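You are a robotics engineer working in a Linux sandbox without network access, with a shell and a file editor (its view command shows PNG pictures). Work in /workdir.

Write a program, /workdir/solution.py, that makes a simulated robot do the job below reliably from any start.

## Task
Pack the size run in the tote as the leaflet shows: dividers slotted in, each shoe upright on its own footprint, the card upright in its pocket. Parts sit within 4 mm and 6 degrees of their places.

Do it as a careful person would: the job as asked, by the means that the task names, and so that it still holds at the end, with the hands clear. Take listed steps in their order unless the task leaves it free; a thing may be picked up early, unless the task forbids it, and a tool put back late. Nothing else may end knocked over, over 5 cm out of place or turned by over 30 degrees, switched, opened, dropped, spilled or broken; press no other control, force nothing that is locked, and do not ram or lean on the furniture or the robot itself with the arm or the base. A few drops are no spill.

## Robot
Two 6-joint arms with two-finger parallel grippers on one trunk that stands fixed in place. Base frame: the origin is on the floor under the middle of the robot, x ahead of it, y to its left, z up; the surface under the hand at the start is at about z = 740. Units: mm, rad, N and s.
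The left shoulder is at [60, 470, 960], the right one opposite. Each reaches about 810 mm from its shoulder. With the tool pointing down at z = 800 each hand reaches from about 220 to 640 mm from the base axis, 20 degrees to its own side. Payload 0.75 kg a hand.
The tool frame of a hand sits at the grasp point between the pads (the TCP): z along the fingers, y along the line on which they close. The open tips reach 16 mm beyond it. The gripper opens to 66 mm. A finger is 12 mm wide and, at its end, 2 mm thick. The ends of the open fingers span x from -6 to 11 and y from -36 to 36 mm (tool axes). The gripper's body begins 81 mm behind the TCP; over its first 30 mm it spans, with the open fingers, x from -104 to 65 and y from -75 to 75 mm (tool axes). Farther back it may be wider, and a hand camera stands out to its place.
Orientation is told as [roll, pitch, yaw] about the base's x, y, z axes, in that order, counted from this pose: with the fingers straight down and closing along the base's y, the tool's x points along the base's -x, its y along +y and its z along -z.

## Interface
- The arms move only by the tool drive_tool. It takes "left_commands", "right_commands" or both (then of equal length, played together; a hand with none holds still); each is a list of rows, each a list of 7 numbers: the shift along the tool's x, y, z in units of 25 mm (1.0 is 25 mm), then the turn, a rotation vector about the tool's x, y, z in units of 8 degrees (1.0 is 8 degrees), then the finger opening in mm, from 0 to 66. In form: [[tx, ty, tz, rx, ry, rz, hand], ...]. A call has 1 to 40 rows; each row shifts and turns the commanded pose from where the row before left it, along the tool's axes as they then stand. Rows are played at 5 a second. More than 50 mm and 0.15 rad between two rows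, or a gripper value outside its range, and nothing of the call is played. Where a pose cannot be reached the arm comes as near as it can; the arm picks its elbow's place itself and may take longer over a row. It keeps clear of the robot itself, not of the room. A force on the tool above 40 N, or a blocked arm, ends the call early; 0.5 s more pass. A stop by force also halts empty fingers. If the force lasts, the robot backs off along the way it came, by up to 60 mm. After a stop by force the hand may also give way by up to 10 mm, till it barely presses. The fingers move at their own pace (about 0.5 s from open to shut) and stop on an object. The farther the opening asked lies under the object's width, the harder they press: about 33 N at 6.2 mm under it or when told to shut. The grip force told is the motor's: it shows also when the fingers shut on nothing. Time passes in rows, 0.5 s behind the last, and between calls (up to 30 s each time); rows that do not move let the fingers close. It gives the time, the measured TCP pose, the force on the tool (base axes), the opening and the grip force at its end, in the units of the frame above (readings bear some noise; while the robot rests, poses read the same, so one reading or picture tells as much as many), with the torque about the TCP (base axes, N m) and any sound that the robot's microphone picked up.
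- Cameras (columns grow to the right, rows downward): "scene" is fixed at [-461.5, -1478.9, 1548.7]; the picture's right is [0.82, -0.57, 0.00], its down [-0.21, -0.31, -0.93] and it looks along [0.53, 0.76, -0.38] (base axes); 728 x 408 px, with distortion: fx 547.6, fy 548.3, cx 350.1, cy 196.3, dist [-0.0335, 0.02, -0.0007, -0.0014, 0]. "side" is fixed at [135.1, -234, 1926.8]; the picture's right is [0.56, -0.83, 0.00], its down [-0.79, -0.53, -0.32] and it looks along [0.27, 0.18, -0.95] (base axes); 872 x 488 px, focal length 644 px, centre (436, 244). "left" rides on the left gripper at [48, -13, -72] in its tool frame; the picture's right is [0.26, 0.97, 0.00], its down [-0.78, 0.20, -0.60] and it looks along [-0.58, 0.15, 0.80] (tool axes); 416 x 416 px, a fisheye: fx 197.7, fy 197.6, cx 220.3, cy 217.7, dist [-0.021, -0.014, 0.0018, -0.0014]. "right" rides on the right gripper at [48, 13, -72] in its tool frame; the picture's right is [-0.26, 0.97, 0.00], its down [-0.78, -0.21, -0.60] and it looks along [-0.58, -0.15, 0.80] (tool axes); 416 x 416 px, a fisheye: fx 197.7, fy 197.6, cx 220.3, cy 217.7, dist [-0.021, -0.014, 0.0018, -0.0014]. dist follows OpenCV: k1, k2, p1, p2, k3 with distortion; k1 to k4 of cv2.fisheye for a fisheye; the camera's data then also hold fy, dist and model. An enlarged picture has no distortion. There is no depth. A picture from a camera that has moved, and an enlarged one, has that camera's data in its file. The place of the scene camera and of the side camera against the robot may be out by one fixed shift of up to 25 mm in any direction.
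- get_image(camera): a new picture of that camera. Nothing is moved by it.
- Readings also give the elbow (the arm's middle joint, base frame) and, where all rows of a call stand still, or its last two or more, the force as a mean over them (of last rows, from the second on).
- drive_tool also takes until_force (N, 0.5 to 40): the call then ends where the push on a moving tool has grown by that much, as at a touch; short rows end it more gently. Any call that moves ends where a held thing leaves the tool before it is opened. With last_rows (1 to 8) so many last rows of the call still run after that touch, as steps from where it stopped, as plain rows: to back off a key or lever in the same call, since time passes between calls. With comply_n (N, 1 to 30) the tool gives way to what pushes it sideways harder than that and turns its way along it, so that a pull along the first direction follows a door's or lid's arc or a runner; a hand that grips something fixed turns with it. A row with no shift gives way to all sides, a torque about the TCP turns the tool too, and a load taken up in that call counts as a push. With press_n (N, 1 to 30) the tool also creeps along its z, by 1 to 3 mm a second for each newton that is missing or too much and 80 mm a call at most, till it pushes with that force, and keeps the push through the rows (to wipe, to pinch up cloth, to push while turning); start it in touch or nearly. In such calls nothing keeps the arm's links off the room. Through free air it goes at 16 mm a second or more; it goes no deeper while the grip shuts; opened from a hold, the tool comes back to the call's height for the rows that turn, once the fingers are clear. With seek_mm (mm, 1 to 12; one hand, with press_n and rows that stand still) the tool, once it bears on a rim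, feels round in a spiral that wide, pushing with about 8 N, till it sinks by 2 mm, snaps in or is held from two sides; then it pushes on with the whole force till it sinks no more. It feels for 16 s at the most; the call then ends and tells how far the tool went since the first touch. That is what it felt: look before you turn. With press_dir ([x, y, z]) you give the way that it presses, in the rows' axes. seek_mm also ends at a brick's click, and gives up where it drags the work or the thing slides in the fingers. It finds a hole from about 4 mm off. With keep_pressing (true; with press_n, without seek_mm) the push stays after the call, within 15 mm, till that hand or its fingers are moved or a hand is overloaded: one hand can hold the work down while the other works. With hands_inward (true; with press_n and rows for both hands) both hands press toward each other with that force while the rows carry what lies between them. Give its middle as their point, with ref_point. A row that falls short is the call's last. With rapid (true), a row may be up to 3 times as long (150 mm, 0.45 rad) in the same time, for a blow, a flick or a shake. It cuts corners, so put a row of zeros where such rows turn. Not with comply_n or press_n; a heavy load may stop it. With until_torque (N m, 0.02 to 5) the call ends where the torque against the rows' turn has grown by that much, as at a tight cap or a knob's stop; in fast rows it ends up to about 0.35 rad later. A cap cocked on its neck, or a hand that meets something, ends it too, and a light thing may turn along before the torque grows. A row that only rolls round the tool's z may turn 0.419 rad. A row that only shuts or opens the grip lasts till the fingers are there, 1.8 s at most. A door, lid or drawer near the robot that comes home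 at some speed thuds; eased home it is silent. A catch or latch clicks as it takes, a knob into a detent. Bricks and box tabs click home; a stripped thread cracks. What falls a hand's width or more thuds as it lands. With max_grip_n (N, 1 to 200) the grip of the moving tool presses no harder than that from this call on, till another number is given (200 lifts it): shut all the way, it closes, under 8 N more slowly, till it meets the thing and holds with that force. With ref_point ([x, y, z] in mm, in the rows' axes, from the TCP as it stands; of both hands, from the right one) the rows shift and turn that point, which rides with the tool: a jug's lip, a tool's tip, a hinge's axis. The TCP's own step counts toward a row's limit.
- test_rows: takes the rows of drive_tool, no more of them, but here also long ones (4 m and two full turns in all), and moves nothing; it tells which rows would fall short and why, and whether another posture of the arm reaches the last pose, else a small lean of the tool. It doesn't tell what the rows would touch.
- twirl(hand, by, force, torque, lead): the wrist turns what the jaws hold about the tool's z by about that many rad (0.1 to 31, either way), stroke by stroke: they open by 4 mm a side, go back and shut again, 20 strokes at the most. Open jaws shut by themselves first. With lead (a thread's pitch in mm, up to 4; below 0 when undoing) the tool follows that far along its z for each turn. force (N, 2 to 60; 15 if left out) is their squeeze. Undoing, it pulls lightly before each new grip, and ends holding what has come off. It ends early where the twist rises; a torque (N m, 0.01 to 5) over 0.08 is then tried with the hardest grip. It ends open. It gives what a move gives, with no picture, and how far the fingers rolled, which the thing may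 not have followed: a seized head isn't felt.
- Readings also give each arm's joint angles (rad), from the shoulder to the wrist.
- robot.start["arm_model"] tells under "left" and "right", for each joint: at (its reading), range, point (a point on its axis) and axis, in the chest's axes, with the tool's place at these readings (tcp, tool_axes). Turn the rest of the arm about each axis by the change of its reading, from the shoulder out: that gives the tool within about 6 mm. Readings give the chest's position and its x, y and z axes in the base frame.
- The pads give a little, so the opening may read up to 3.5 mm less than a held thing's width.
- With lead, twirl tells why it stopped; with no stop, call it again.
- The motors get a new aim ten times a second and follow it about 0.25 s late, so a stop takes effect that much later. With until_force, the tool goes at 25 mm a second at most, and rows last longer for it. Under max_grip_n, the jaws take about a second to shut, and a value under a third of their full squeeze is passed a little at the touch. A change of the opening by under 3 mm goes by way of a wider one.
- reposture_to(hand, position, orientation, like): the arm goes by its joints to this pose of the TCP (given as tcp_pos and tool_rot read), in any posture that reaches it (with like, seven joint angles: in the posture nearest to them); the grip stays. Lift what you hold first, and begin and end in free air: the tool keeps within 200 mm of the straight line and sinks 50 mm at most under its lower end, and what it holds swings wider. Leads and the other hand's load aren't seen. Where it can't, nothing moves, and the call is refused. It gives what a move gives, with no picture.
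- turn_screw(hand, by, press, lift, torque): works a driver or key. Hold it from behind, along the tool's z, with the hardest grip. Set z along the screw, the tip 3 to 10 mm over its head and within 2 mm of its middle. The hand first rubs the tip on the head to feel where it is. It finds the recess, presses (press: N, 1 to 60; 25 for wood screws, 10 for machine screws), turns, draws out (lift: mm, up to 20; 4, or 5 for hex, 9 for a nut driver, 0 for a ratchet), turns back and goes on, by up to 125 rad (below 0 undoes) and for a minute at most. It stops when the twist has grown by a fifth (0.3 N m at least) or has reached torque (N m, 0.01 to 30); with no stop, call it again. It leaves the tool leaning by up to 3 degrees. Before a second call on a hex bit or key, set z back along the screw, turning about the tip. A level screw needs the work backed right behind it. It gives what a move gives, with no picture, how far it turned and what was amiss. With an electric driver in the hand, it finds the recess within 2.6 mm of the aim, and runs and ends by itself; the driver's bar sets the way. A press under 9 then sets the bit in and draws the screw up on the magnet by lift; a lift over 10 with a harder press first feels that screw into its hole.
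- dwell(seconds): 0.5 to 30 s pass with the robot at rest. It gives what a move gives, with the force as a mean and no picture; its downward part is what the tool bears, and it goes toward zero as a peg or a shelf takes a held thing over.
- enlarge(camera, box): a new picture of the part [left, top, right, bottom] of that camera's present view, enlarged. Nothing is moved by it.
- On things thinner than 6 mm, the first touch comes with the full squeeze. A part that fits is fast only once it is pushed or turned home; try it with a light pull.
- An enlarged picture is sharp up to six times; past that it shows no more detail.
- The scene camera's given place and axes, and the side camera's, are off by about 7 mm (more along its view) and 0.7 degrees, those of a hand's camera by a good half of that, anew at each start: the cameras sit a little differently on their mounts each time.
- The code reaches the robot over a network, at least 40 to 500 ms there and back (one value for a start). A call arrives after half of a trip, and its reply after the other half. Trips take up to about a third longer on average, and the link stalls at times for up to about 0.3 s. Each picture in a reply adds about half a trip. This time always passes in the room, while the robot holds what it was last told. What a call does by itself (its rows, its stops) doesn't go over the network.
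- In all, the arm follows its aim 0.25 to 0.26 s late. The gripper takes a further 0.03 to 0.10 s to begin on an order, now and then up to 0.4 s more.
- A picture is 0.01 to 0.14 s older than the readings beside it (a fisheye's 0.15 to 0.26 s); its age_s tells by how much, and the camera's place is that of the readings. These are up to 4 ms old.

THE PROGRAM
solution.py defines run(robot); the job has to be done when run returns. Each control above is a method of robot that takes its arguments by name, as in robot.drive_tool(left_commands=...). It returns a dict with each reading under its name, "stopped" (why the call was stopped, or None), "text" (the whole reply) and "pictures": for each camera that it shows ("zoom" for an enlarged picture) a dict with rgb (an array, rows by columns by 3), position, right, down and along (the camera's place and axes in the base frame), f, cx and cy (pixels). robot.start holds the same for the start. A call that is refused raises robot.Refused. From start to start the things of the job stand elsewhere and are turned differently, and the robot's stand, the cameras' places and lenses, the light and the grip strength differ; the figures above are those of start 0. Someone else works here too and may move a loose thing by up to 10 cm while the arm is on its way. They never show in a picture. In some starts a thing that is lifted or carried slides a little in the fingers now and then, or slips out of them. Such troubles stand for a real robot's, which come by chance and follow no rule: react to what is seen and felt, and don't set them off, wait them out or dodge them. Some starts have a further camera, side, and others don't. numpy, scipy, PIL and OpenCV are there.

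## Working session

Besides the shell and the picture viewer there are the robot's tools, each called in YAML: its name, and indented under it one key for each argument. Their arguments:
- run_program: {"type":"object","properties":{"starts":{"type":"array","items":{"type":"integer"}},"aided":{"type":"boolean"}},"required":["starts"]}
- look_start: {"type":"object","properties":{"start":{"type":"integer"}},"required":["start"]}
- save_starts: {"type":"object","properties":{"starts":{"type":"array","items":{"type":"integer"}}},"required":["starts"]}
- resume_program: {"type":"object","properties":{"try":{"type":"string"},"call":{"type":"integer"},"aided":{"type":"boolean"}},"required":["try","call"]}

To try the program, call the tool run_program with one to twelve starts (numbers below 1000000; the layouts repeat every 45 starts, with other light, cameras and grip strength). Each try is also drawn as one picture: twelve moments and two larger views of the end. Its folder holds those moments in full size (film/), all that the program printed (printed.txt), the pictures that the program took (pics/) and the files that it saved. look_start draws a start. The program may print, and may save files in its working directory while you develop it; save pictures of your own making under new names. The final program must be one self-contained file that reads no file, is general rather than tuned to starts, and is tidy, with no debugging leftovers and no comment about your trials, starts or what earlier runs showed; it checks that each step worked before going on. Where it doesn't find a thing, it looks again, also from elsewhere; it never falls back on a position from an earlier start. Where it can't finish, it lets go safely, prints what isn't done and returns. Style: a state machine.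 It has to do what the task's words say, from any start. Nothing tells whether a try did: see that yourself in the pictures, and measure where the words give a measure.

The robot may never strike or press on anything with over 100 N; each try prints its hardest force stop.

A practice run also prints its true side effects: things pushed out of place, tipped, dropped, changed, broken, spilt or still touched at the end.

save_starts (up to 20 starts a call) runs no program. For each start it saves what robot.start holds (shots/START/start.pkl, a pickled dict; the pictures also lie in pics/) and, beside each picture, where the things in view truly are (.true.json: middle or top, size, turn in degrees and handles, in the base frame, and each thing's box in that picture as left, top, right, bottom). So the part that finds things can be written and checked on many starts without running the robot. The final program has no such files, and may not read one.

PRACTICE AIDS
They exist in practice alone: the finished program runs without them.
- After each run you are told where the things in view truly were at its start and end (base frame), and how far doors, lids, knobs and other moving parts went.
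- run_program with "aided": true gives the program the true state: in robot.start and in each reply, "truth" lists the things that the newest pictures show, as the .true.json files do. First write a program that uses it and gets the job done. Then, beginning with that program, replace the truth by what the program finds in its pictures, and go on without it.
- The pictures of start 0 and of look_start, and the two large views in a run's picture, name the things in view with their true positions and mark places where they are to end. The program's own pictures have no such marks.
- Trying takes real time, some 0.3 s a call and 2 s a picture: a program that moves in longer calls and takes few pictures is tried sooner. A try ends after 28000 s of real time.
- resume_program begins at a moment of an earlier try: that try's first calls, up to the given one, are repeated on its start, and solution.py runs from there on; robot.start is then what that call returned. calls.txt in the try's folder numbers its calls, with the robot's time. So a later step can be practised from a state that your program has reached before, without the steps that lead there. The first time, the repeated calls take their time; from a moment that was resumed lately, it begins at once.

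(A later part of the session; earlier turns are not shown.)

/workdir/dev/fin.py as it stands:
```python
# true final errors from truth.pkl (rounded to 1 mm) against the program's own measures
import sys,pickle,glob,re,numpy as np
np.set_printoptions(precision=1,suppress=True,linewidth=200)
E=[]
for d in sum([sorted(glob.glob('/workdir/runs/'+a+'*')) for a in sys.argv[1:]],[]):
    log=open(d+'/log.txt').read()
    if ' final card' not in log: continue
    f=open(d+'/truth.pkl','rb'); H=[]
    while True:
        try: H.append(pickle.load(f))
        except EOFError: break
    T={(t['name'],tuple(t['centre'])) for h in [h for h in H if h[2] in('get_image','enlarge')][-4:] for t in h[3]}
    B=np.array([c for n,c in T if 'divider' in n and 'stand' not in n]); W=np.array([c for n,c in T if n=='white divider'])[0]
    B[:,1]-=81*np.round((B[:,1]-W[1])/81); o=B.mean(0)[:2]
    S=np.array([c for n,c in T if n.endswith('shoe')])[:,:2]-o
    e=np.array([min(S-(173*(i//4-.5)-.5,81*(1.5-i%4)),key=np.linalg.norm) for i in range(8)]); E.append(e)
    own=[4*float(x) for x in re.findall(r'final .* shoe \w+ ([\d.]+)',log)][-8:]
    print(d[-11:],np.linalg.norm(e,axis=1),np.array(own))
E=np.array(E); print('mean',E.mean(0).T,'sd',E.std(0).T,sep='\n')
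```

run_program:
  starts: [236,218,220,192,222,188,205,183,196,201,204,221]
  aided: true

```text
start 236: the program ran to its end; ended at 2085 s after 1185 calls; force stops 0; side effects: none; picture: runs/042_start236/film.png
truly, at the start (base frame, mm): brown divider middle [614.0, 173.0, 776.0], turned 1.0 degrees; brown divider middle [614.0, 209.0, 776.0], turned 1.0 degrees; brown divider middle [613.0, 245.0, 776.0], turned 1.0 degrees; white divider middle [612.0, 281.0, 776.0], turned 1.0 degrees; pink shoe middle [452.0, -389.0, 771.0], turned -76.0 degrees; pink shoe middle [657.0, -286.0, 771.0], turned -99.0 degrees; yellow shoe middle [479.0, 443.0, 773.0], turned -1.0 degrees; yellow shoe middle [652.0, -521.0, 773.0], turned 118.0 degrees; green shoe middle [443.0, -289.0, 775.0], turned -93.0 degrees; green shoe middle [635.0, -386.0, 775.0], turned 99.0 degrees; red shoe middle [455.0, -567.0, 778.0], turned 147.0 degrees; red shoe middle [631.0, 474.0, 777.0], turned 114.0 degrees; size run card middle [374.0, 203.0, 776.0], turned -102.0 degrees; shoe strap middle [450.0, -574.0, 796.0], turned to -0.0 degrees (shut 0.0, open 110.0); card stand middle [372.0, 204.0, 751.0], turned -102.0 degrees; shoe strap middle [458.0, -387.0, 786.0], turned to -0.0 degrees (shut 0.0, open 110.0)
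truly, at the end (base frame, mm): brown divider middle [545.0, -130.0, 774.0], turned -180.0 degrees; brown divider middle [545.0, -49.0, 774.0], turned 0.0 degrees; brown divider middle [546.0, 31.0, 774.0], turned 0.0 degrees; white divider middle [545.0, -50.0, 774.0], turned -90.0 degrees; pink shoe middle [459.0, 71.0, 775.0], turned -91.0 degrees; pink shoe middle [458.0, -9.0, 775.0], turned -89.0 degrees; yellow shoe middle [459.0, -90.0, 777.0], turned -90.0 degrees; yellow shoe middle [459.0, -171.0, 777.0], turned -90.0 degrees; green shoe middle [632.0, 72.0, 779.0], turned -90.0 degrees; green shoe middle [631.0, -9.0, 779.0], turned -89.0 degrees; red shoe middle [632.0, -89.0, 781.0], turned -90.0 degrees; red shoe middle [631.0, -170.0, 781.0], turned -89.0 degrees; size run card middle [369.0, -49.0, 800.0], turned 90.0 degrees; shoe strap middle [466.0, -171.0, 794.0], turned to -0.0 degrees (shut 0.0, open 110.0); card stand middle [370.0, 205.0, 751.0], turned -102.0 degrees; shoe strap middle [467.0, -90.0, 794.0], turned to -0.0 degrees (shut 0.0, open 110.0)
truly, parts that move: shoe strap turns from 0 (shut) to 110 (open) degrees: -0 at the start, -0 to -0 on the way, -0 at the end; shoe strap turns from 0 (shut) to 110 (open) degrees: -0 at the start, -0 to -0 on the way, -0 at the end; shoe strap turns from 0 (shut) to 110 (open) degrees: -0 at the start, -0 to -0 on the way, -0 at the end; shoe strap turns from 0 (shut) to 110 (open) degrees: -0 at the start, -0 to -0 on the way, -0 at the end; shoe strap turns from 0 (shut) to 110 (open) degrees: -0 at the start, -0 to -0 on the way, -0 at the end; shoe strap turns from 0 (shut) to 110 (open) degrees: -0 at the start, -0 to -0 on the way, -0 at the end; shoe strap turns from 0 (shut) to 110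 (open) degrees: -0 at the start, -0 to -0 on the way, -0 at the end; shoe strap turns from 0 (shut) to 110 (open) degrees: -0 at the start, -0 to -0 on the way, -0 at the end
The tote is packed.

start 218: the program ran to its end; ended at 1959 s after 1040 calls; force stops 0; side effects: none; picture: runs/042_start218/film.png
truly, at the start (base frame, mm): brown divider middle [612.0, 153.0, 776.0], turned -1.0 degrees; brown divider middle [613.0, 189.0, 776.0], turned -1.0 degrees; brown divider middle [613.0, 225.0, 776.0], turned -1.0 degrees; white divider middle [614.0, 261.0, 776.0], turned -1.0 degrees; pink shoe middle [446.0, -403.0, 771.0], turned -105.0 degrees; pink shoe middle [595.0, -289.0, 771.0], turned -88.0 degrees; yellow shoe middle [415.0, 360.0, 773.0], turned 178.0 degrees; yellow shoe middle [626.0, -551.0, 773.0], turned -92.0 degrees; green shoe middle [409.0, -291.0, 775.0], turned -90.0 degrees; green shoe middle [630.0, -381.0, 775.0], turned -82.0 degrees; red shoe middle [421.0, -571.0, 778.0], turned 111.0 degrees; red shoe middle [690.0, 415.0, 777.0], turned 37.0 degrees; size run card middle [367.0, 204.0, 776.0], turned -99.0 degrees; shoe strap middle [415.0, 353.0, 790.0], turned to -0.0 degrees (shut 0.0, open 110.0); shoe strap middle [416.0, -291.0, 793.0], turned to -0.0 degrees (shut 0.0, open 110.0); grooved tote middle [541.0, -50.0, 776.0], turned -90.0 degrees
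truly, at the end (base frame, mm): brown divider middle [543.0, -132.0, 774.0], turned 180.0 degrees; brown divider middle [544.0, -51.0, 774.0], turned 0.0 degrees; brown divider middle [545.0, 31.0, 774.0], turned 0.0 degrees; white divider middle [543.0, -50.0, 774.0], turned -90.0 degrees; pink shoe middle [457.0, 71.0, 775.0], turned -91.0 degrees; pink shoe middle [457.0, -9.0, 775.0], turned -90.0 degrees; yellow shoe middle [456.0, -89.0, 777.0], turned -90.0 degrees; yellow shoe middle [456.0, -171.0, 777.0], turned -90.0 degrees; green shoe middle [630.0, 71.0, 779.0], turned -90.0 degrees; green shoe middle [629.0, -10.0, 779.0], turned -90.0 degrees; red shoe middle [629.0, -93.0, 781.0], turned -91.0 degrees; red shoe middle [629.0, -171.0, 781.0], turned -90.0 degrees; size run card middle [367.0, -48.0, 800.0], turned -89.0 degrees; card stand middle [364.0, 205.0, 751.0], turned -99.0 degrees; shoe strap middle [463.0, -172.0, 794.0], turned to -0.0 degrees (shut 0.0, open 110.0); shoe strap middle [464.0, -88.0, 794.0], turned to -0.0 degrees (shut 0.0, open 110.0)
truly, parts that move: shoe strap turns from 0 (shut) to 110 (open) degrees: -0 at the start, -0 to -0 on the way, -0 at the end; shoe strap turns from 0 (shut) to 110 (open) degrees: -0 at the start, -0 to -0 on the way, -0 at the end; shoe strap turns from 0 (shut) to 110 (open) degrees: -0 at the start, -0 to -0 on the way, -0 at the end; shoe strap turns from 0 (shut) to 110 (open) degrees: -0 at the start, -0 to -0 on the way, -0 at the end; shoe strap turns from 0 (shut) to 110 (open) degrees: -0 at the start, -0 to -0 on the way, -0 at the end; shoe strap turns from 0 (shut) to 110 (open) degrees: -0 at the start, -0 to -0 on the way, -0 at the end; shoe strap turns from 0 (shut) to 110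 (open) degrees: -0 at the start, -0 to -0 on the way, -0 at the end; shoe strap turns from 0 (shut) to 110 (open) degrees: -0 at the start, -0 to -0 on the way, -0 at the end
The tote is packed.

start 220: the program ran to its end; ended at 2256 s after 1246 calls; force stops 0; side effects: none; picture: runs/042_start220/film.png
truly, at the start (base frame, mm): brown divider middle [640.0, 269.0, 776.0], turned 2.0 degrees; brown divider middle [639.0, 305.0, 776.0], turned 2.0 degrees; brown divider middle [637.0, 341.0, 776.0], turned 2.0 degrees; white divider middle [636.0, 377.0, 776.0], turned 2.0 degrees; pink shoe middle [411.0, -271.0, 771.0], turned -90.0 degrees; pink shoe middle [648.0, -178.0, 771.0], turned 98.0 degrees; yellow shoe middle [431.0, 473.0, 773.0], turned -103.0 degrees; yellow shoe middle [602.0, -383.0, 773.0], turned -102.0 degrees; green shoe middle [451.0, -189.0, 775.0], turned -96.0 degrees; green shoe middle [633.0, -276.0, 775.0], turned 84.0 degrees; red shoe middle [450.0, -420.0, 778.0], turned 172.0 degrees; red shoe middle [638.0, 530.0, 777.0], turned 178.0 degrees; size run card middle [388.0, 271.0, 776.0], turned -69.0 degrees; shoe strap middle [439.0, 472.0, 790.0], turned to -0.0 degrees (shut 0.0, open 110.0); grooved tote middle [541.0, 50.0, 776.0], turned -90.0 degrees; shoe strap middle [459.0, -189.0, 793.0], turned to -0.0 degrees (shut 0.0, open 110.0)
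truly, at the end (base frame, mm): brown divider middle [543.0, -24.0, 774.0], turned 0.0 degrees; brown divider middle [543.0, 56.0, 774.0], turned 0.0 degrees; brown divider middle [543.0, 138.0, 774.0], turned 0.0 degrees; white divider middle [544.0, 57.0, 774.0], turned -90.0 degrees; pink shoe middle [456.0, 177.0, 775.0], turned -91.0 degrees; pink shoe middle [457.0, 99.0, 775.0], turned -90.0 degrees; yellow shoe middle [457.0, 16.0, 777.0], turned -90.0 degrees; yellow shoe middle [456.0, -64.0, 777.0], turned -90.0 degrees; green shoe middle [628.0, 179.0, 779.0], turned -90.0 degrees; green shoe middle [629.0, 98.0, 779.0], turned -90.0 degrees; red shoe middle [629.0, 17.0, 781.0], turned -90.0 degrees; red shoe middle [628.0, -66.0, 781.0], turned -91.0 degrees; size run card middle [367.0, 57.0, 800.0], turned -90.0 degrees; card stand middle [386.0, 271.0, 751.0], turned -68.0 degrees; shoe strap middle [463.0, 178.0, 790.0], turned to -0.0 degrees (shut 0.0, open 110.0); divider stand middle [638.0, 324.0, 752.0], turned -88.0 degrees
truly, parts that move: shoe strap turns from 0 (shut) to 110 (open) degrees: -0 at the start, -0 to -0 on the way, -0 at the end; shoe strap turns from 0 (shut) to 110 (open) degrees: -0 at the start, -0 to -0 on the way, -0 at the end; shoe strap turns from 0 (shut) to 110 (open) degrees: -0 at the start, -0 to -0 on the way, -0 at the end; shoe strap turns from 0 (shut) to 110 (open) degrees: -0 at the start, -0 to -0 on the way, -0 at the end; shoe strap turns from 0 (shut) to 110 (open) degrees: -0 at the start, -0 to 0.1 on the way, 0.1 at the end; shoe strap turns from 0 (shut) to 110 (open) degrees: -0 at the start, -0 to -0 on the way, -0 at the end; shoe strap turns from 0 (shut) to 110 (open) degrees: -0 at the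 start, -0 to -0 on the way, -0 at the end; shoe strap turns from 0 (shut) to 110 (open) degrees: -0 at the start, -0 to -0 on the way, -0 at the end
The tote is packed.

start 192: the program ran to its end; ended at 1865 s after 1106 calls; force stops 0; side effects: none; picture: runs/042_start192/film.png
truly, at the start (base frame, mm): brown divider middle [558.0, 217.0, 776.0], turned 1.0 degrees; brown divider middle [557.0, 253.0, 776.0], turned 1.0 degrees; brown divider middle [557.0, 289.0, 776.0], turned 1.0 degrees; white divider middle [556.0, 325.0, 776.0], turned 1.0 degrees; pink shoe middle [412.0, -329.0, 771.0], turned -78.0 degrees; pink shoe middle [609.0, -233.0, 771.0], turned -86.0 degrees; yellow shoe middle [363.0, 432.0, 773.0], turned 161.0 degrees; yellow shoe middle [559.0, -486.0, 773.0], turned 120.0 degrees; green shoe middle [415.0, -231.0, 775.0], turned -88.0 degrees; green shoe middle [593.0, -318.0, 775.0], turned 88.0 degrees; red shoe middle [391.0, -500.0, 778.0], turned 34.0 degrees; red shoe middle [536.0, 488.0, 777.0], turned -63.0 degrees; size run card middle [321.0, 231.0, 776.0], turned -73.0 degrees; shoe strap middle [386.0, -493.0, 796.0], turned to -0.0 degrees (shut 0.0, open 110.0); shoe strap middle [360.0, 425.0, 790.0], turned to -0.0 degrees (shut 0.0, open 110.0); shoe strap middle [552.0, -490.0, 790.0], turned to -0.0 degrees (shut 0.0, open 110.0)
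truly, at the end (base frame, mm): brown divider middle [494.0, -81.0, 774.0], turned 0.0 degrees; brown divider middle [495.0, 1.0, 774.0], turned 0.0 degrees; brown divider middle [494.0, 81.0, 774.0], turned 0.0 degrees; white divider middle [494.0, 1.0, 774.0], turned -90.0 degrees; pink shoe middle [408.0, 122.0, 775.0], turned -91.0 degrees; pink shoe middle [409.0, 41.0, 775.0], turned -89.0 degrees; yellow shoe middle [407.0, -39.0, 777.0], turned -91.0 degrees; yellow shoe middle [408.0, -121.0, 777.0], turned -90.0 degrees; green shoe middle [581.0, 122.0, 779.0], turned -90.0 degrees; green shoe middle [581.0, 40.0, 779.0], turned -90.0 degrees; red shoe middle [580.0, -39.0, 781.0], turned -90.0 degrees; red shoe middle [580.0, -119.0, 781.0], turned -90.0 degrees; size run card middle [318.0, 2.0, 800.0], turned 91.0 degrees; card stand middle [318.0, 232.0, 751.0], turned -73.0 degrees; shoe strap middle [415.0, -121.0, 794.0], turned to -0.0 degrees (shut 0.0, open 110.0); divider stand middle [557.0, 271.0, 752.0], turned -89.0 degrees
truly, parts that move: shoe strap turns from 0 (shut) to 110 (open) degrees: -0 at the start, -0 to -0 on the way, -0 at the end; shoe strap turns from 0 (shut) to 110 (open) degrees: -0 at the start, -0 to -0 on the way, -0 at the end; shoe strap turns from 0 (shut) to 110 (open) degrees: -0 at the start, -0 to -0 on the way, -0 at the end; shoe strap turns from 0 (shut) to 110 (open) degrees: -0 at the start, -0 to -0 on the way, -0 at the end; shoe strap turns from 0 (shut) to 110 (open) degrees: -0 at the start, -0 to -0 on the way, -0 at the end; shoe strap turns from 0 (shut) to 110 (open) degrees: -0 at the start, -0 to -0 on the way, -0 at the end; shoe strap turns from 0 (shut) to 110 (open) degrees: -0 at the start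, -0 to -0 on the way, -0 at the end; shoe strap turns from 0 (shut) to 110 (open) degrees: -0 at the start, -0 to -0 on the way, -0 at the end
The tote is packed.

start 222: the program ran to its end; ended at 2104 s after 1116 calls; force stops 0; side effects: none; picture: runs/042_start222/film.png
truly, at the start (base frame, mm): brown divider middle [580.0, 217.0, 776.0], turned -1.0 degrees; brown divider middle [580.0, 253.0, 776.0], turned -1.0 degrees; brown divider middle [581.0, 289.0, 776.0], turned -1.0 degrees; white divider middle [581.0, 325.0, 776.0], turned -1.0 degrees; pink shoe middle [407.0, -340.0, 771.0], turned -108.0 degrees; pink shoe middle [569.0, -236.0, 771.0], turned -99.0 degrees; yellow shoe middle [408.0, 430.0, 773.0], turned 160.0 degrees; yellow shoe middle [556.0, -495.0, 773.0], turned 38.0 degrees; green shoe middle [364.0, -228.0, 775.0], turned -82.0 degrees; green shoe middle [585.0, -343.0, 775.0], turned 92.0 degrees; red shoe middle [411.0, -505.0, 778.0], turned -160.0 degrees; red shoe middle [671.0, 490.0, 777.0], turned -25.0 degrees; size run card middle [353.0, 242.0, 776.0], turned -108.0 degrees; shoe strap middle [405.0, 423.0, 790.0], turned to -0.0 degrees (shut 0.0, open 110.0); shoe strap middle [372.0, -226.0, 793.0], turned to -0.0 degrees (shut 0.0, open 110.0); grooved tote middle [491.0, 0.0, 776.0], turned -90.0 degrees
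truly, at the end (base frame, mm): brown divider middle [494.0, -77.0, 774.0], turned 0.0 degrees; brown divider middle [495.0, 4.0, 774.0], turned 0.0 degrees; brown divider middle [495.0, 84.0, 774.0], turned 0.0 degrees; white divider middle [494.0, 4.0, 774.0], turned -90.0 degrees; pink shoe middle [407.0, 127.0, 775.0], turned -91.0 degrees; pink shoe middle [410.0, 45.0, 775.0], turned -90.0 degrees; yellow shoe middle [408.0, -35.0, 777.0], turned -91.0 degrees; yellow shoe middle [407.0, -116.0, 777.0], turned -90.0 degrees; green shoe middle [582.0, 124.0, 779.0], turned -91.0 degrees; green shoe middle [581.0, 43.0, 779.0], turned -90.0 degrees; red shoe middle [581.0, -37.0, 781.0], turned -91.0 degrees; red shoe middle [580.0, -117.0, 781.0], turned -90.0 degrees; size run card middle [318.0, 6.0, 800.0], turned 90.0 degrees; card stand middle [352.0, 242.0, 751.0], turned -109.0 degrees; shoe strap middle [415.0, -116.0, 794.0], turned to -0.0 degrees (shut 0.0, open 110.0); divider stand middle [579.0, 274.0, 752.0], turned -91.0 degrees
truly, parts that move: shoe strap turns from 0 (shut) to 110 (open) degrees: -0 at the start, -0 to -0 on the way, -0 at the end; shoe strap turns from 0 (shut) to 110 (open) degrees: -0 at the start, -0 to -0 on the way, -0 at the end; shoe strap turns from 0 (shut) to 110 (open) degrees: -0 at the start, -0 to -0 on the way, -0 at the end; shoe strap turns from 0 (shut) to 110 (open) degrees: -0 at the start, -0 to -0 on the way, -0 at the end; shoe strap turns from 0 (shut) to 110 (open) degrees: -0 at the start, -0 to -0 on the way, -0 at the end; shoe strap turns from 0 (shut) to 110 (open) degrees: -0 at the start, -0 to -0 on the way, -0 at the end; shoe strap turns from 0 (shut) to 110 (open) degrees: -0 at the start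, -0 to -0 on the way, -0 at the end; shoe strap turns from 0 (shut) to 110 (open) degrees: -0 at the start, -0 to -0 on the way, -0 at the end
The tote is packed.

start 188: the program ran to its end; ended at 1750 s after 1219 calls; force stops 0; side effects: none; picture: runs/042_start188/film.png
truly, at the start (base frame, mm): brown divider middle [549.0, 181.0, 776.0], turned 1.0 degrees; brown divider middle [548.0, 217.0, 776.0], turned 1.0 degrees; brown divider middle [548.0, 253.0, 776.0], turned 1.0 degrees; white divider middle [547.0, 289.0, 776.0], turned 1.0 degrees; pink shoe middle [372.0, -410.0, 771.0], turned -98.0 degrees; pink shoe middle [571.0, -299.0, 771.0], turned 85.0 degrees; yellow shoe middle [365.0, 405.0, 773.0], turned -62.0 degrees; yellow shoe middle [585.0, -560.0, 773.0], turned 43.0 degrees; green shoe middle [384.0, -280.0, 775.0], turned -89.0 degrees; green shoe middle [561.0, -404.0, 775.0], turned 95.0 degrees; red shoe middle [413.0, -574.0, 778.0], turned -133.0 degrees; red shoe middle [553.0, 414.0, 777.0], turned 38.0 degrees; size run card middle [326.0, 259.0, 776.0], turned -92.0 degrees; shoe strap middle [548.0, 420.0, 796.0], turned to -0.0 degrees (shut 0.0, open 110.0); shoe strap middle [371.0, 408.0, 790.0], turned to -0.0 degrees (shut 0.0, open 110.0); grooved tote middle [491.0, -50.0, 776.0], turned -90.0 degrees
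truly, at the end (base frame, mm): brown divider middle [496.0, -129.0, 774.0], turned 180.0 degrees; brown divider middle [495.0, -47.0, 774.0], turned 0.0 degrees; brown divider middle [496.0, 34.0, 774.0], turned 0.0 degrees; white divider middle [495.0, -47.0, 774.0], turned -90.0 degrees; pink shoe middle [408.0, 75.0, 775.0], turned -90.0 degrees; pink shoe middle [407.0, -6.0, 775.0], turned -91.0 degrees; yellow shoe middle [408.0, -87.0, 777.0], turned -90.0 degrees; yellow shoe middle [408.0, -167.0, 777.0], turned -89.0 degrees; green shoe middle [582.0, 74.0, 779.0], turned -90.0 degrees; green shoe middle [581.0, -6.0, 779.0], turned -90.0 degrees; red shoe middle [581.0, -88.0, 781.0], turned -90.0 degrees; red shoe middle [581.0, -171.0, 781.0], turned -90.0 degrees; size run card middle [319.0, -48.0, 800.0], turned 90.0 degrees; card stand middle [323.0, 259.0, 751.0], turned -92.0 degrees; shoe strap middle [416.0, -168.0, 794.0], turned to -0.0 degrees (shut 0.0, open 110.0); divider stand middle [547.0, 236.0, 752.0], turned -89.0 degrees
truly, parts that move: shoe strap turns from 0 (shut) to 110 (open) degrees: -0 at the start, -0 to -0 on the way, -0 at the end; shoe strap turns from 0 (shut) to 110 (open) degrees: -0 at the start, -0 to -0 on the way, -0 at the end; shoe strap turns from 0 (shut) to 110 (open) degrees: -0 at the start, -0 to -0 on the way, -0 at the end; shoe strap turns from 0 (shut) to 110 (open) degrees: -0 at the start, -0 to -0 on the way, -0 at the end; shoe strap turns from 0 (shut) to 110 (open) degrees: -0 at the start, -0 to -0 on the way, -0 at the end; shoe strap turns from 0 (shut) to 110 (open) degrees: -0 at the start, -0 to -0 on the way, -0 at the end; shoe strap turns from 0 (shut) to 110 (open) degrees: -0 at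 the start, -0 to -0 on the way, -0 at the end; shoe strap turns from 0 (shut) to 110 (open) degrees: -0 at the start, -0 to -0 on the way, -0 at the end
The tote is packed.

start 205: the program ran to its end; ended at 1704 s after 1089 calls; force stops 0; side effects: none; picture: runs/042_start205/film.png
truly, at the start (base frame, mm): brown divider middle [550.0, 171.0, 776.0], turned 0.0 degrees; brown divider middle [550.0, 207.0, 776.0], turned 0.0 degrees; brown divider middle [550.0, 243.0, 776.0], turned 0.0 degrees; white divider middle [550.0, 279.0, 776.0], turned 0.0 degrees; pink shoe middle [372.0, -351.0, 771.0], turned -93.0 degrees; pink shoe middle [616.0, -280.0, 771.0], turned -78.0 degrees; yellow shoe middle [374.0, 419.0, 773.0], turned 173.0 degrees; yellow shoe middle [603.0, -529.0, 773.0], turned -129.0 degrees; green shoe middle [406.0, -272.0, 775.0], turned -91.0 degrees; green shoe middle [567.0, -389.0, 775.0], turned 90.0 degrees; red shoe middle [427.0, -522.0, 778.0], turned 169.0 degrees; red shoe middle [587.0, 447.0, 777.0], turned 32.0 degrees; size run card middle [324.0, 221.0, 776.0], turned -99.0 degrees; grooved tote middle [491.0, -50.0, 776.0], turned -90.0 degrees; shoe strap middle [373.0, 411.0, 790.0], turned to -0.0 degrees (shut 0.0, open 110.0); card stand middle [323.0, 221.0, 751.0], turned -99.0 degrees
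truly, at the end (base frame, mm): brown divider middle [494.0, -132.0, 774.0], turned -180.0 degrees; brown divider middle [494.0, -51.0, 774.0], turned 0.0 degrees; brown divider middle [494.0, 30.0, 774.0], turned 0.0 degrees; white divider middle [494.0, -51.0, 774.0], turned -90.0 degrees; pink shoe middle [407.0, 69.0, 775.0], turned -90.0 degrees; pink shoe middle [406.0, -11.0, 775.0], turned -90.0 degrees; yellow shoe middle [408.0, -93.0, 777.0], turned -90.0 degrees; yellow shoe middle [409.0, -173.0, 777.0], turned -89.0 degrees; green shoe middle [579.0, 70.0, 779.0], turned -90.0 degrees; green shoe middle [581.0, -12.0, 779.0], turned -90.0 degrees; red shoe middle [580.0, -90.0, 781.0], turned -89.0 degrees; red shoe middle [581.0, -171.0, 781.0], turned -89.0 degrees; size run card middle [316.0, -52.0, 800.0], turned -89.0 degrees; shoe strap middle [416.0, -173.0, 794.0], turned to -0.0 degrees (shut 0.0, open 110.0); card stand middle [325.0, 221.0, 751.0], turned -99.0 degrees; shoe strap middle [589.0, -171.0, 800.0], turned to -0.0 degrees (shut 0.0, open 110.0)
truly, parts that move: shoe strap turns from 0 (shut) to 110 (open) degrees: -0 at the start, -0 to -0 on the way, -0 at the end; shoe strap turns from 0 (shut) to 110 (open) degrees: -0 at the start, -0 to -0 on the way, -0 at the end; shoe strap turns from 0 (shut) to 110 (open) degrees: -0 at the start, -0 to -0 on the way, -0 at the end; shoe strap turns from 0 (shut) to 110 (open) degrees: -0 at the start, -0 to -0 on the way, -0 at the end; shoe strap turns from 0 (shut) to 110 (open) degrees: -0 at the start, -0 to -0 on the way, -0 at the end; shoe strap turns from 0 (shut) to 110 (open) degrees: -0 at the start, -0 to -0 on the way, -0 at the end; shoe strap turns from 0 (shut) to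 110 (open) degrees: -0 at the start, -0 to -0 on the way, -0 at the end; shoe strap turns from 0 (shut) to 110 (open) degrees: -0 at the start, -0 to -0 on the way, -0 at the end
The tote is packed.

start 183: the program ran to its end; ended at 1999 s after 1130 calls; force stops 0; side effects: none; picture: runs/042_start183/film.png
truly, at the start (base frame, mm): brown divider middle [569.0, 266.0, 776.0], turned 2.0 degrees; brown divider middle [568.0, 302.0, 776.0], turned 2.0 degrees; brown divider middle [567.0, 338.0, 776.0], turned 2.0 degrees; white divider middle [566.0, 374.0, 776.0], turned 2.0 degrees; pink shoe middle [370.0, -285.0, 771.0], turned -100.0 degrees; pink shoe middle [582.0, -173.0, 771.0], turned -85.0 degrees; yellow shoe middle [507.0, 519.0, 773.0], turned 4.0 degrees; yellow shoe middle [607.0, -425.0, 773.0], turned -66.0 degrees; green shoe middle [371.0, -186.0, 775.0], turned -92.0 degrees; green shoe middle [561.0, -270.0, 775.0], turned 95.0 degrees; red shoe middle [426.0, -485.0, 778.0], turned -133.0 degrees; red shoe middle [658.0, 532.0, 777.0], turned 66.0 degrees; size run card middle [344.0, 329.0, 776.0], turned -103.0 degrees; shoe strap middle [379.0, -186.0, 793.0], turned to -0.0 degrees (shut 0.0, open 110.0); grooved tote middle [491.0, 50.0, 776.0], turned -90.0 degrees; card stand middle [343.0, 329.0, 751.0], turned -103.0 degrees
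truly, at the end (base frame, mm): brown divider middle [493.0, -29.0, 774.0], turned 0.0 degrees; brown divider middle [493.0, 53.0, 774.0], turned 0.0 degrees; brown divider middle [494.0, 134.0, 774.0], turned 0.0 degrees; white divider middle [493.0, 53.0, 774.0], turned -90.0 degrees; pink shoe middle [407.0, 174.0, 775.0], turned -90.0 degrees; pink shoe middle [406.0, 95.0, 775.0], turned -90.0 degrees; yellow shoe middle [407.0, 13.0, 777.0], turned -90.0 degrees; yellow shoe middle [407.0, -69.0, 777.0], turned -90.0 degrees; green shoe middle [579.0, 175.0, 779.0], turned -90.0 degrees; green shoe middle [579.0, 94.0, 779.0], turned -90.0 degrees; red shoe middle [580.0, 13.0, 781.0], turned -90.0 degrees; red shoe middle [580.0, -69.0, 781.0], turned -90.0 degrees; size run card middle [317.0, 51.0, 800.0], turned 90.0 degrees; card stand middle [344.0, 329.0, 751.0], turned -103.0 degrees; shoe strap middle [414.0, 174.0, 790.0], turned to -0.0 degrees (shut 0.0, open 110.0); divider stand middle [568.0, 320.0, 752.0], turned -89.0 degrees
truly, parts that move: shoe strap turns from 0 (shut) to 110 (open) degrees: -0 at the start, -0 to -0 on the way, -0 at the end; shoe strap turns from 0 (shut) to 110 (open) degrees: -0 at the start, -0 to -0 on the way, -0 at the end; shoe strap turns from 0 (shut) to 110 (open) degrees: -0 at the start, -0 to -0 on the way, -0 at the end; shoe strap turns from 0 (shut) to 110 (open) degrees: -0 at the start, -0 to -0 on the way, -0 at the end; shoe strap turns from 0 (shut) to 110 (open) degrees: -0 at the start, -0 to -0 on the way, -0 at the end; shoe strap turns from 0 (shut) to 110 (open) degrees: -0 at the start, -0 to -0 on the way, -0 at the end; shoe strap turns from 0 (shut) to 110 (open) degrees: -0 at the start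, -0 to -0 on the way, -0 at the end; shoe strap turns from 0 (shut) to 110 (open) degrees: -0 at the start, -0 to -0 on the way, -0 at the end
The tote is packed.

start 196: the program ran to its end; ended at 1559 s after 1024 calls; force stops 0; side effects: none; picture: runs/042_start196/film.png
truly, at the start (base frame, mm): brown divider middle [611.0, 78.0, 776.0], turned 0.0 degrees; brown divider middle [611.0, 114.0, 776.0], turned 0.0 degrees; brown divider middle [611.0, 150.0, 776.0], turned 0.0 degrees; white divider middle [611.0, 186.0, 776.0], turned 0.0 degrees; pink shoe middle [371.0, -504.0, 771.0], turned -71.0 degrees; pink shoe middle [628.0, -383.0, 771.0], turned -82.0 degrees; yellow shoe middle [402.0, 374.0, 773.0], turned 65.0 degrees; yellow shoe middle [603.0, -675.0, 773.0], turned -93.0 degrees; green shoe middle [425.0, -362.0, 775.0], turned -89.0 degrees; green shoe middle [542.0, -536.0, 775.0], turned 95.0 degrees; red shoe middle [392.0, -653.0, 778.0], turned 109.0 degrees; red shoe middle [617.0, 312.0, 777.0], turned 130.0 degrees; size run card middle [360.0, 188.0, 776.0], turned -104.0 degrees; card stand middle [359.0, 188.0, 751.0], turned -104.0 degrees; shoe strap middle [395.0, 377.0, 790.0], turned to -0.0 degrees (shut 0.0, open 110.0); grooved tote middle [491.0, -150.0, 776.0], turned -90.0 degrees
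truly, at the end (base frame, mm): brown divider middle [494.0, -232.0, 774.0], turned -180.0 degrees; brown divider middle [494.0, -151.0, 774.0], turned -180.0 degrees; brown divider middle [493.0, -70.0, 774.0], turned 0.0 degrees; white divider middle [494.0, -151.0, 774.0], turned -90.0 degrees; pink shoe middle [408.0, -31.0, 775.0], turned -90.0 degrees; pink shoe middle [406.0, -112.0, 775.0], turned -90.0 degrees; yellow shoe middle [407.0, -192.0, 777.0], turned -90.0 degrees; yellow shoe middle [407.0, -273.0, 777.0], turned -89.0 degrees; green shoe middle [579.0, -29.0, 779.0], turned -90.0 degrees; green shoe middle [580.0, -111.0, 779.0], turned -89.0 degrees; red shoe middle [580.0, -191.0, 781.0], turned -90.0 degrees; red shoe middle [579.0, -273.0, 781.0], turned -90.0 degrees; size run card middle [318.0, -153.0, 800.0], turned -90.0 degrees; shoe strap middle [415.0, -274.0, 794.0], turned to -0.0 degrees (shut 0.0, open 110.0); shoe strap middle [415.0, -191.0, 794.0], turned to -0.0 degrees (shut 0.0, open 110.0); shoe strap middle [588.0, -273.0, 800.0], turned to -0.0 degrees (shut 0.0, open 110.0)
truly, parts that move: shoe strap turns from 0 (shut) to 110 (open) degrees: -0 at the start, -0 to -0 on the way, -0 at the end; shoe strap turns from 0 (shut) to 110 (open) degrees: -0 at the start, -0 to -0 on the way, -0 at the end; shoe strap turns from 0 (shut) to 110 (open) degrees: -0 at the start, -0 to -0 on the way, -0 at the end; shoe strap turns from 0 (shut) to 110 (open) degrees: -0 at the start, -0 to -0 on the way, -0 at the end; shoe strap turns from 0 (shut) to 110 (open) degrees: -0 at the start, -0 to -0 on the way, -0 at the end; shoe strap turns from 0 (shut) to 110 (open) degrees: -0 at the start, -0 to -0 on the way, -0 at the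 end; shoe strap turns from 0 (shut) to 110 (open) degrees: -0 at the start, -0 to -0 on the way, -0 at the end; shoe strap turns from 0 (shut) to 110 (open) degrees: -0 at the start, -0 to -0 on the way, -0 at the end
The tote is packed.

start 201: the program ran to its end; ended at 1593 s after 955 calls; force stops 0; side effects: none; picture: runs/042_start201/film.png
truly, at the start (base frame, mm): brown divider middle [633.0, 82.0, 776.0], turned -2.0 degrees; brown divider middle [634.0, 118.0, 776.0], turned -2.0 degrees; brown divider middle [636.0, 154.0, 776.0], turned -2.0 degrees; white divider middle [637.0, 190.0, 776.0], turned -2.0 degrees; pink shoe middle [390.0, -485.0, 771.0], turned -84.0 degrees; pink shoe middle [552.0, -380.0, 771.0], turned 86.0 degrees; yellow shoe middle [393.0, 338.0, 773.0], turned -121.0 degrees; yellow shoe middle [622.0, -642.0, 773.0], turned -164.0 degrees; green shoe middle [387.0, -374.0, 775.0], turned -86.0 degrees; green shoe middle [581.0, -479.0, 775.0], turned 92.0 degrees; red shoe middle [413.0, -576.0, 778.0], turned 84.0 degrees; red shoe middle [637.0, 322.0, 777.0], turned -119.0 degrees; size run card middle [355.0, 181.0, 776.0], turned -122.0 degrees; shoe strap middle [493.0, 920.0, 802.0], turned to -0.0 degrees (shut 0.0, open 110.0); pulp stuffer middle [345.0, 970.0, 772.0], turned -75.0 degrees; light blue trainer middle [484.0, 921.0, 782.0], turned -98.0 degrees
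truly, at the end (base frame, mm): brown divider middle [495.0, -232.0, 774.0], turned 180.0 degrees; brown divider middle [495.0, -151.0, 774.0], turned 180.0 degrees; brown divider middle [495.0, -69.0, 774.0], turned 0.0 degrees; white divider middle [496.0, -150.0, 774.0], turned -90.0 degrees; pink shoe middle [409.0, -29.0, 775.0], turned -90.0 degrees; pink shoe middle [408.0, -109.0, 775.0], turned -90.0 degrees; yellow shoe middle [408.0, -191.0, 777.0], turned -90.0 degrees; yellow shoe middle [408.0, -272.0, 777.0], turned -90.0 degrees; green shoe middle [582.0, -29.0, 779.0], turned -90.0 degrees; green shoe middle [581.0, -110.0, 779.0], turned -90.0 degrees; red shoe middle [581.0, -191.0, 781.0], turned -90.0 degrees; red shoe middle [582.0, -271.0, 781.0], turned -90.0 degrees; size run card middle [319.0, -151.0, 800.0], turned -90.0 degrees; shoe strap middle [415.0, -272.0, 794.0], turned to -0.0 degrees (shut 0.0, open 110.0); shoe strap middle [416.0, -191.0, 794.0], turned to -0.0 degrees (shut 0.0, open 110.0); shoe strap middle [591.0, -271.0, 800.0], turned to -0.0 degrees (shut 0.0, open 110.0)
truly, parts that move: shoe strap turns from 0 (shut) to 110 (open) degrees: -0 at the start, -0 to -0 on the way, -0 at the end; shoe strap turns from 0 (shut) to 110 (open) degrees: -0 at the start, -0 to -0 on the way, -0 at the end; shoe strap turns from 0 (shut) to 110 (open) degrees: -0 at the start, -0 to -0 on the way, -0 at the end; shoe strap turns from 0 (shut) to 110 (open) degrees: -0 at the start, -0 to -0 on the way, -0 at the end; shoe strap turns from 0 (shut) to 110 (open) degrees: -0 at the start, -0 to -0 on the way, -0 at the end; shoe strap turns from 0 (shut) to 110 (open) degrees: -0 at the start, -0 to -0 on the way, -0 at the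 end; shoe strap turns from 0 (shut) to 110 (open) degrees: -0 at the start, -0 to -0 on the way, -0 at the end; shoe strap turns from 0 (shut) to 110 (open) degrees: -0 at the start, -0 to -0 on the way, -0 at the end
The tote is packed.

start 204: the program ran to its end; ended at 1398 s after 888 calls; force stops 0; side effects: none; picture: runs/042_start204/film.png
truly, at the start (base frame, mm): brown divider middle [519.0, 78.0, 776.0], turned 5.0 degrees; brown divider middle [516.0, 113.0, 776.0], turned 5.0 degrees; brown divider middle [513.0, 149.0, 776.0], turned 5.0 degrees; white divider middle [510.0, 185.0, 776.0], turned 5.0 degrees; pink shoe middle [289.0, -457.0, 771.0], turned -93.0 degrees; pink shoe middle [517.0, -375.0, 771.0], turned -98.0 degrees; yellow shoe middle [313.0, 307.0, 773.0], turned -150.0 degrees; yellow shoe middle [448.0, -630.0, 773.0], turned -11.0 degrees; green shoe middle [317.0, -368.0, 775.0], turned -91.0 degrees; green shoe middle [492.0, -488.0, 775.0], turned 98.0 degrees; red shoe middle [286.0, -590.0, 778.0], turned 61.0 degrees; red shoe middle [556.0, 322.0, 777.0], turned -38.0 degrees; size run card middle [236.0, 149.0, 776.0], turned -83.0 degrees; grooved tote middle [391.0, -150.0, 776.0], turned -90.0 degrees; shoe strap middle [325.0, -368.0, 793.0], turned to -0.0 degrees (shut 0.0, open 110.0); card stand middle [234.0, 149.0, 751.0], turned -83.0 degrees
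truly, at the end (base frame, mm): brown divider middle [395.0, -230.0, 774.0], turned 0.0 degrees; brown divider middle [395.0, -150.0, 774.0], turned 180.0 degrees; brown divider middle [394.0, -68.0, 774.0], turned 0.0 degrees; white divider middle [394.0, -149.0, 774.0], turned -90.0 degrees; pink shoe middle [307.0, -27.0, 775.0], turned -90.0 degrees; pink shoe middle [307.0, -108.0, 775.0], turned -90.0 degrees; yellow shoe middle [308.0, -189.0, 777.0], turned -91.0 degrees; yellow shoe middle [308.0, -270.0, 777.0], turned -90.0 degrees; green shoe middle [482.0, -28.0, 779.0], turned -90.0 degrees; green shoe middle [480.0, -110.0, 779.0], turned -90.0 degrees; red shoe middle [481.0, -189.0, 781.0], turned -90.0 degrees; red shoe middle [480.0, -272.0, 781.0], turned -90.0 degrees; size run card middle [216.0, -150.0, 800.0], turned 90.0 degrees; shoe strap middle [315.0, -270.0, 794.0], turned to -0.0 degrees (shut 0.0, open 110.0); shoe strap middle [489.0, -273.0, 800.0], turned to -0.0 degrees (shut 0.0, open 110.0); shoe strap middle [316.0, -189.0, 794.0], turned to -0.0 degrees (shut 0.0, open 110.0)
truly, parts that move: shoe strap turns from 0 (shut) to 110 (open) degrees: -0 at the start, -0 to -0 on the way, -0 at the end; shoe strap turns from 0 (shut) to 110 (open) degrees: -0 at the start, -0 to -0 on the way, -0 at the end; shoe strap turns from 0 (shut) to 110 (open) degrees: -0 at the start, -0 to -0 on the way, -0 at the end; shoe strap turns from 0 (shut) to 110 (open) degrees: -0 at the start, -0 to -0 on the way, -0 at the end; shoe strap turns from 0 (shut) to 110 (open) degrees: -0 at the start, -0 to -0 on the way, -0 at the end; shoe strap turns from 0 (shut) to 110 (open) degrees: -0 at the start, -0 to -0 on the way, -0 at the end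; shoe strap turns from 0 (shut) to 110 (open) degrees: -0 at the start, -0 to -0 on the way, -0 at the end; shoe strap turns from 0 (shut) to 110 (open) degrees: -0 at the start, -0 to -0 on the way, -0 at the end
The tote is packed.

start 221: the program ran to its end; ended at 1763 s after 973 calls; force stops 0; side effects: none; picture: runs/042_start221/film.png
truly, at the start (base frame, mm): brown divider middle [442.0, 265.0, 776.0], turned -2.0 degrees; brown divider middle [443.0, 301.0, 776.0], turned -2.0 degrees; brown divider middle [445.0, 337.0, 776.0], turned -2.0 degrees; white divider middle [446.0, 373.0, 776.0], turned -2.0 degrees; pink shoe middle [299.0, -281.0, 771.0], turned -93.0 degrees; pink shoe middle [506.0, -159.0, 771.0], turned -91.0 degrees; yellow shoe middle [342.0, 491.0, 773.0], turned -172.0 degrees; yellow shoe middle [512.0, -399.0, 773.0], turned -102.0 degrees; green shoe middle [309.0, -161.0, 775.0], turned -90.0 degrees; green shoe middle [483.0, -270.0, 775.0], turned 88.0 degrees; red shoe middle [324.0, -431.0, 778.0], turned -60.0 degrees; red shoe middle [490.0, 562.0, 777.0], turned -52.0 degrees; size run card middle [231.0, 335.0, 776.0], turned -103.0 degrees; shoe strap middle [343.0, 483.0, 790.0], turned to -0.0 degrees (shut 0.0, open 110.0); grooved tote middle [391.0, 50.0, 776.0], turned -90.0 degrees; divider stand middle [444.0, 319.0, 752.0], turned -92.0 degrees
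truly, at the end (base frame, mm): brown divider middle [395.0, -32.0, 774.0], turned 0.0 degrees; brown divider middle [395.0, 49.0, 774.0], turned 0.0 degrees; brown divider middle [394.0, 130.0, 774.0], turned 0.0 degrees; white divider middle [395.0, 49.0, 774.0], turned -90.0 degrees; pink shoe middle [306.0, 170.0, 775.0], turned -90.0 degrees; pink shoe middle [308.0, 89.0, 775.0], turned -89.0 degrees; yellow shoe middle [308.0, 9.0, 777.0], turned -90.0 degrees; yellow shoe middle [308.0, -72.0, 777.0], turned -90.0 degrees; green shoe middle [480.0, 169.0, 779.0], turned -90.0 degrees; green shoe middle [482.0, 89.0, 779.0], turned -90.0 degrees; red shoe middle [481.0, 10.0, 781.0], turned -89.0 degrees; red shoe middle [481.0, -73.0, 781.0], turned -89.0 degrees; size run card middle [218.0, 48.0, 800.0], turned 90.0 degrees; divider stand middle [444.0, 320.0, 752.0], turned -92.0 degrees; card stand middle [230.0, 336.0, 751.0], turned -103.0 degrees; shoe strap middle [313.0, 171.0, 790.0], turned to -0.0 degrees (shut 0.0, open 110.0)
truly, parts that move: shoe strap turns from 0 (shut) to 110 (open) degrees: -0 at the start, -0 to -0 on the way, -0 at the end; shoe strap turns from 0 (shut) to 110 (open) degrees: -0 at the start, -0 to -0 on the way, -0 at the end; shoe strap turns from 0 (shut) to 110 (open) degrees: -0 at the start, -0 to -0 on the way, -0 at the end; shoe strap turns from 0 (shut) to 110 (open) degrees: -0 at the start, -0 to -0 on the way, -0 at the end; shoe strap turns from 0 (shut) to 110 (open) degrees: -0 at the start, -0 to -0 on the way, -0 at the end; shoe strap turns from 0 (shut) to 110 (open) degrees: -0 at the start, -0 to -0 on the way, -0 at the end; shoe strap turns from 0 (shut) to 110 (open) degrees: -0 at the start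, -0 to -0 on the way, -0 at the end; shoe strap turns from 0 (shut) to 110 (open) degrees: -0 at the start, -0 to -0 on the way, -0 at the end
The tote is packed.
```

```bash
cd /workdir; cp dev/final_041.py solution.py; cd dev; export OMP_NUM_THREADS=1; python3 fin.py 042 2>&1 | cut -c1-200 | tail -20; cd ..; for d in runs/042_*; do echo "$d legs $(grep -c 'plan 0' $d/log.txt)"; grep -h -A0 "TROUBLE\|second look" $d/log.txt | cut -c1-150; done
```

```text
42_start183 [0.8 1.8 1.1 0.8 0.8 0.8 1.1 0.8] [0.6 2.6 0.7 0.4 1.  1.4 1.  0.8]
42_start188 [0.9 1.7 0.9 1.8 0.6 0.9 0.6 2.3] [2.5 2.1 1.8 1.5 0.8 1.6 0.8 1.3]
42_start192 [0.8 1.8 1.  0.8 0.8 1.2 1.  2. ] [0.9 0.9 0.6 0.8 1.4 0.6 1.4 2.2]
42_start196 [2.  1.7 0.6 0.6 0.9 0.6 0.6 0.9] [1.4 0.6 1.3 0.6 1.1 0.6 0.4 1.3]
42_start201 [0.8 1.  0.2 0.2 0.8 0.2 0.2 1.2] [1.3 1.7 0.4 0.9 1.6 0.4 1.2 1.1]
42_start204 [0.9 0.9 0.9 0.9 1.5 1.3 0.9 1.3] [1.9 2.3 0.9 1.  1.  1.  0.9 1. ]
42_start205 [1.5 1.1 1.8 2.1 1.1 1.8 1.5 1.8] [0.6 2.  0.5 0.9 0.8 0.9 1.1 1.4]
42_start218 [0.2 1.  2.1 1.2 0.2 0.8 2.1 1.2] [0.6 0.5 2.1 1.  1.  1.2 1.5 0.7]
42_start220 [1.3 1.9 0.8 0.8 1.5 0.8 0.8 1.8] [1.3 2.3 0.4 1.3 1.5 1.6 1.7 1.9]
42_start221 [1.8 0.6 0.6 0.6 1.7 1.3 1.5 0.6] [1.4 0.8 1.  1.4 2.  1.4 0.4 1.7]
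42_start222 [1.8 2.6 1.8 1.8 2.  1.3 0.6 0.9] [2.4 1.6 1.2 1.4 1.2 0.5 0.9 2.1]
42_start236 [1.2 0.2 0.8 0.8 0.8 0.2 1.2 1. ] [1.  1.  0.4 0.2 0.9 1.1 1.3 1.4]
mean
[[ 0.1  0.1  0.2  0.2  0.2  0.1  0.1 -0.2]
 [-0.2  0.4  0.4  0.4 -0.1 -0.3  0.4  0.1]]
sd
[[0.8 1.1 0.5 0.7 0.9 0.6 0.5 0.7]
 [1.  0.9 0.9 0.8 0.7 0.8 0.9 1.2]]
runs/042_start183 legs 21
803 1430s TROUBLE the left green shoe is not where it was  
runs/042_start188 legs 22
238 363s TROUBLE the middle divider has not gone into its slots  
--
869 1274s TROUBLE the left green shoe is not where it was  
runs/042_start192 legs 22
366 593s TROUBLE the left green shoe is not where it was  
--
844 1418s TROUBLE the left arm was stopped: stopped in row 9 (left hand): the held thing left the tool; the commanded pose is now the measured one  
runs/042_start196 legs 17
runs/042_start201 legs 17
408 684s TROUBLE the left pink shoe is not where it was  
--
518 886s TROUBLE the left arm was stopped: stopped in row 9 (left hand): the held thing left the tool; the commanded pose is now the measured one  
runs/042_start204 legs 15
runs/042_start205 legs 20
599 952s TROUBLE the right arm was stopped: stopped in row 9 (right hand): the held thing left the tool; the commanded pose is now the measured one  
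runs/042_start218 legs 18
runs/042_start220 legs 24
runs/042_start221 legs 17
runs/042_start222 legs 21
540 1004s TROUBLE the right red shoe is not where it was  
runs/042_start236 legs 22
```

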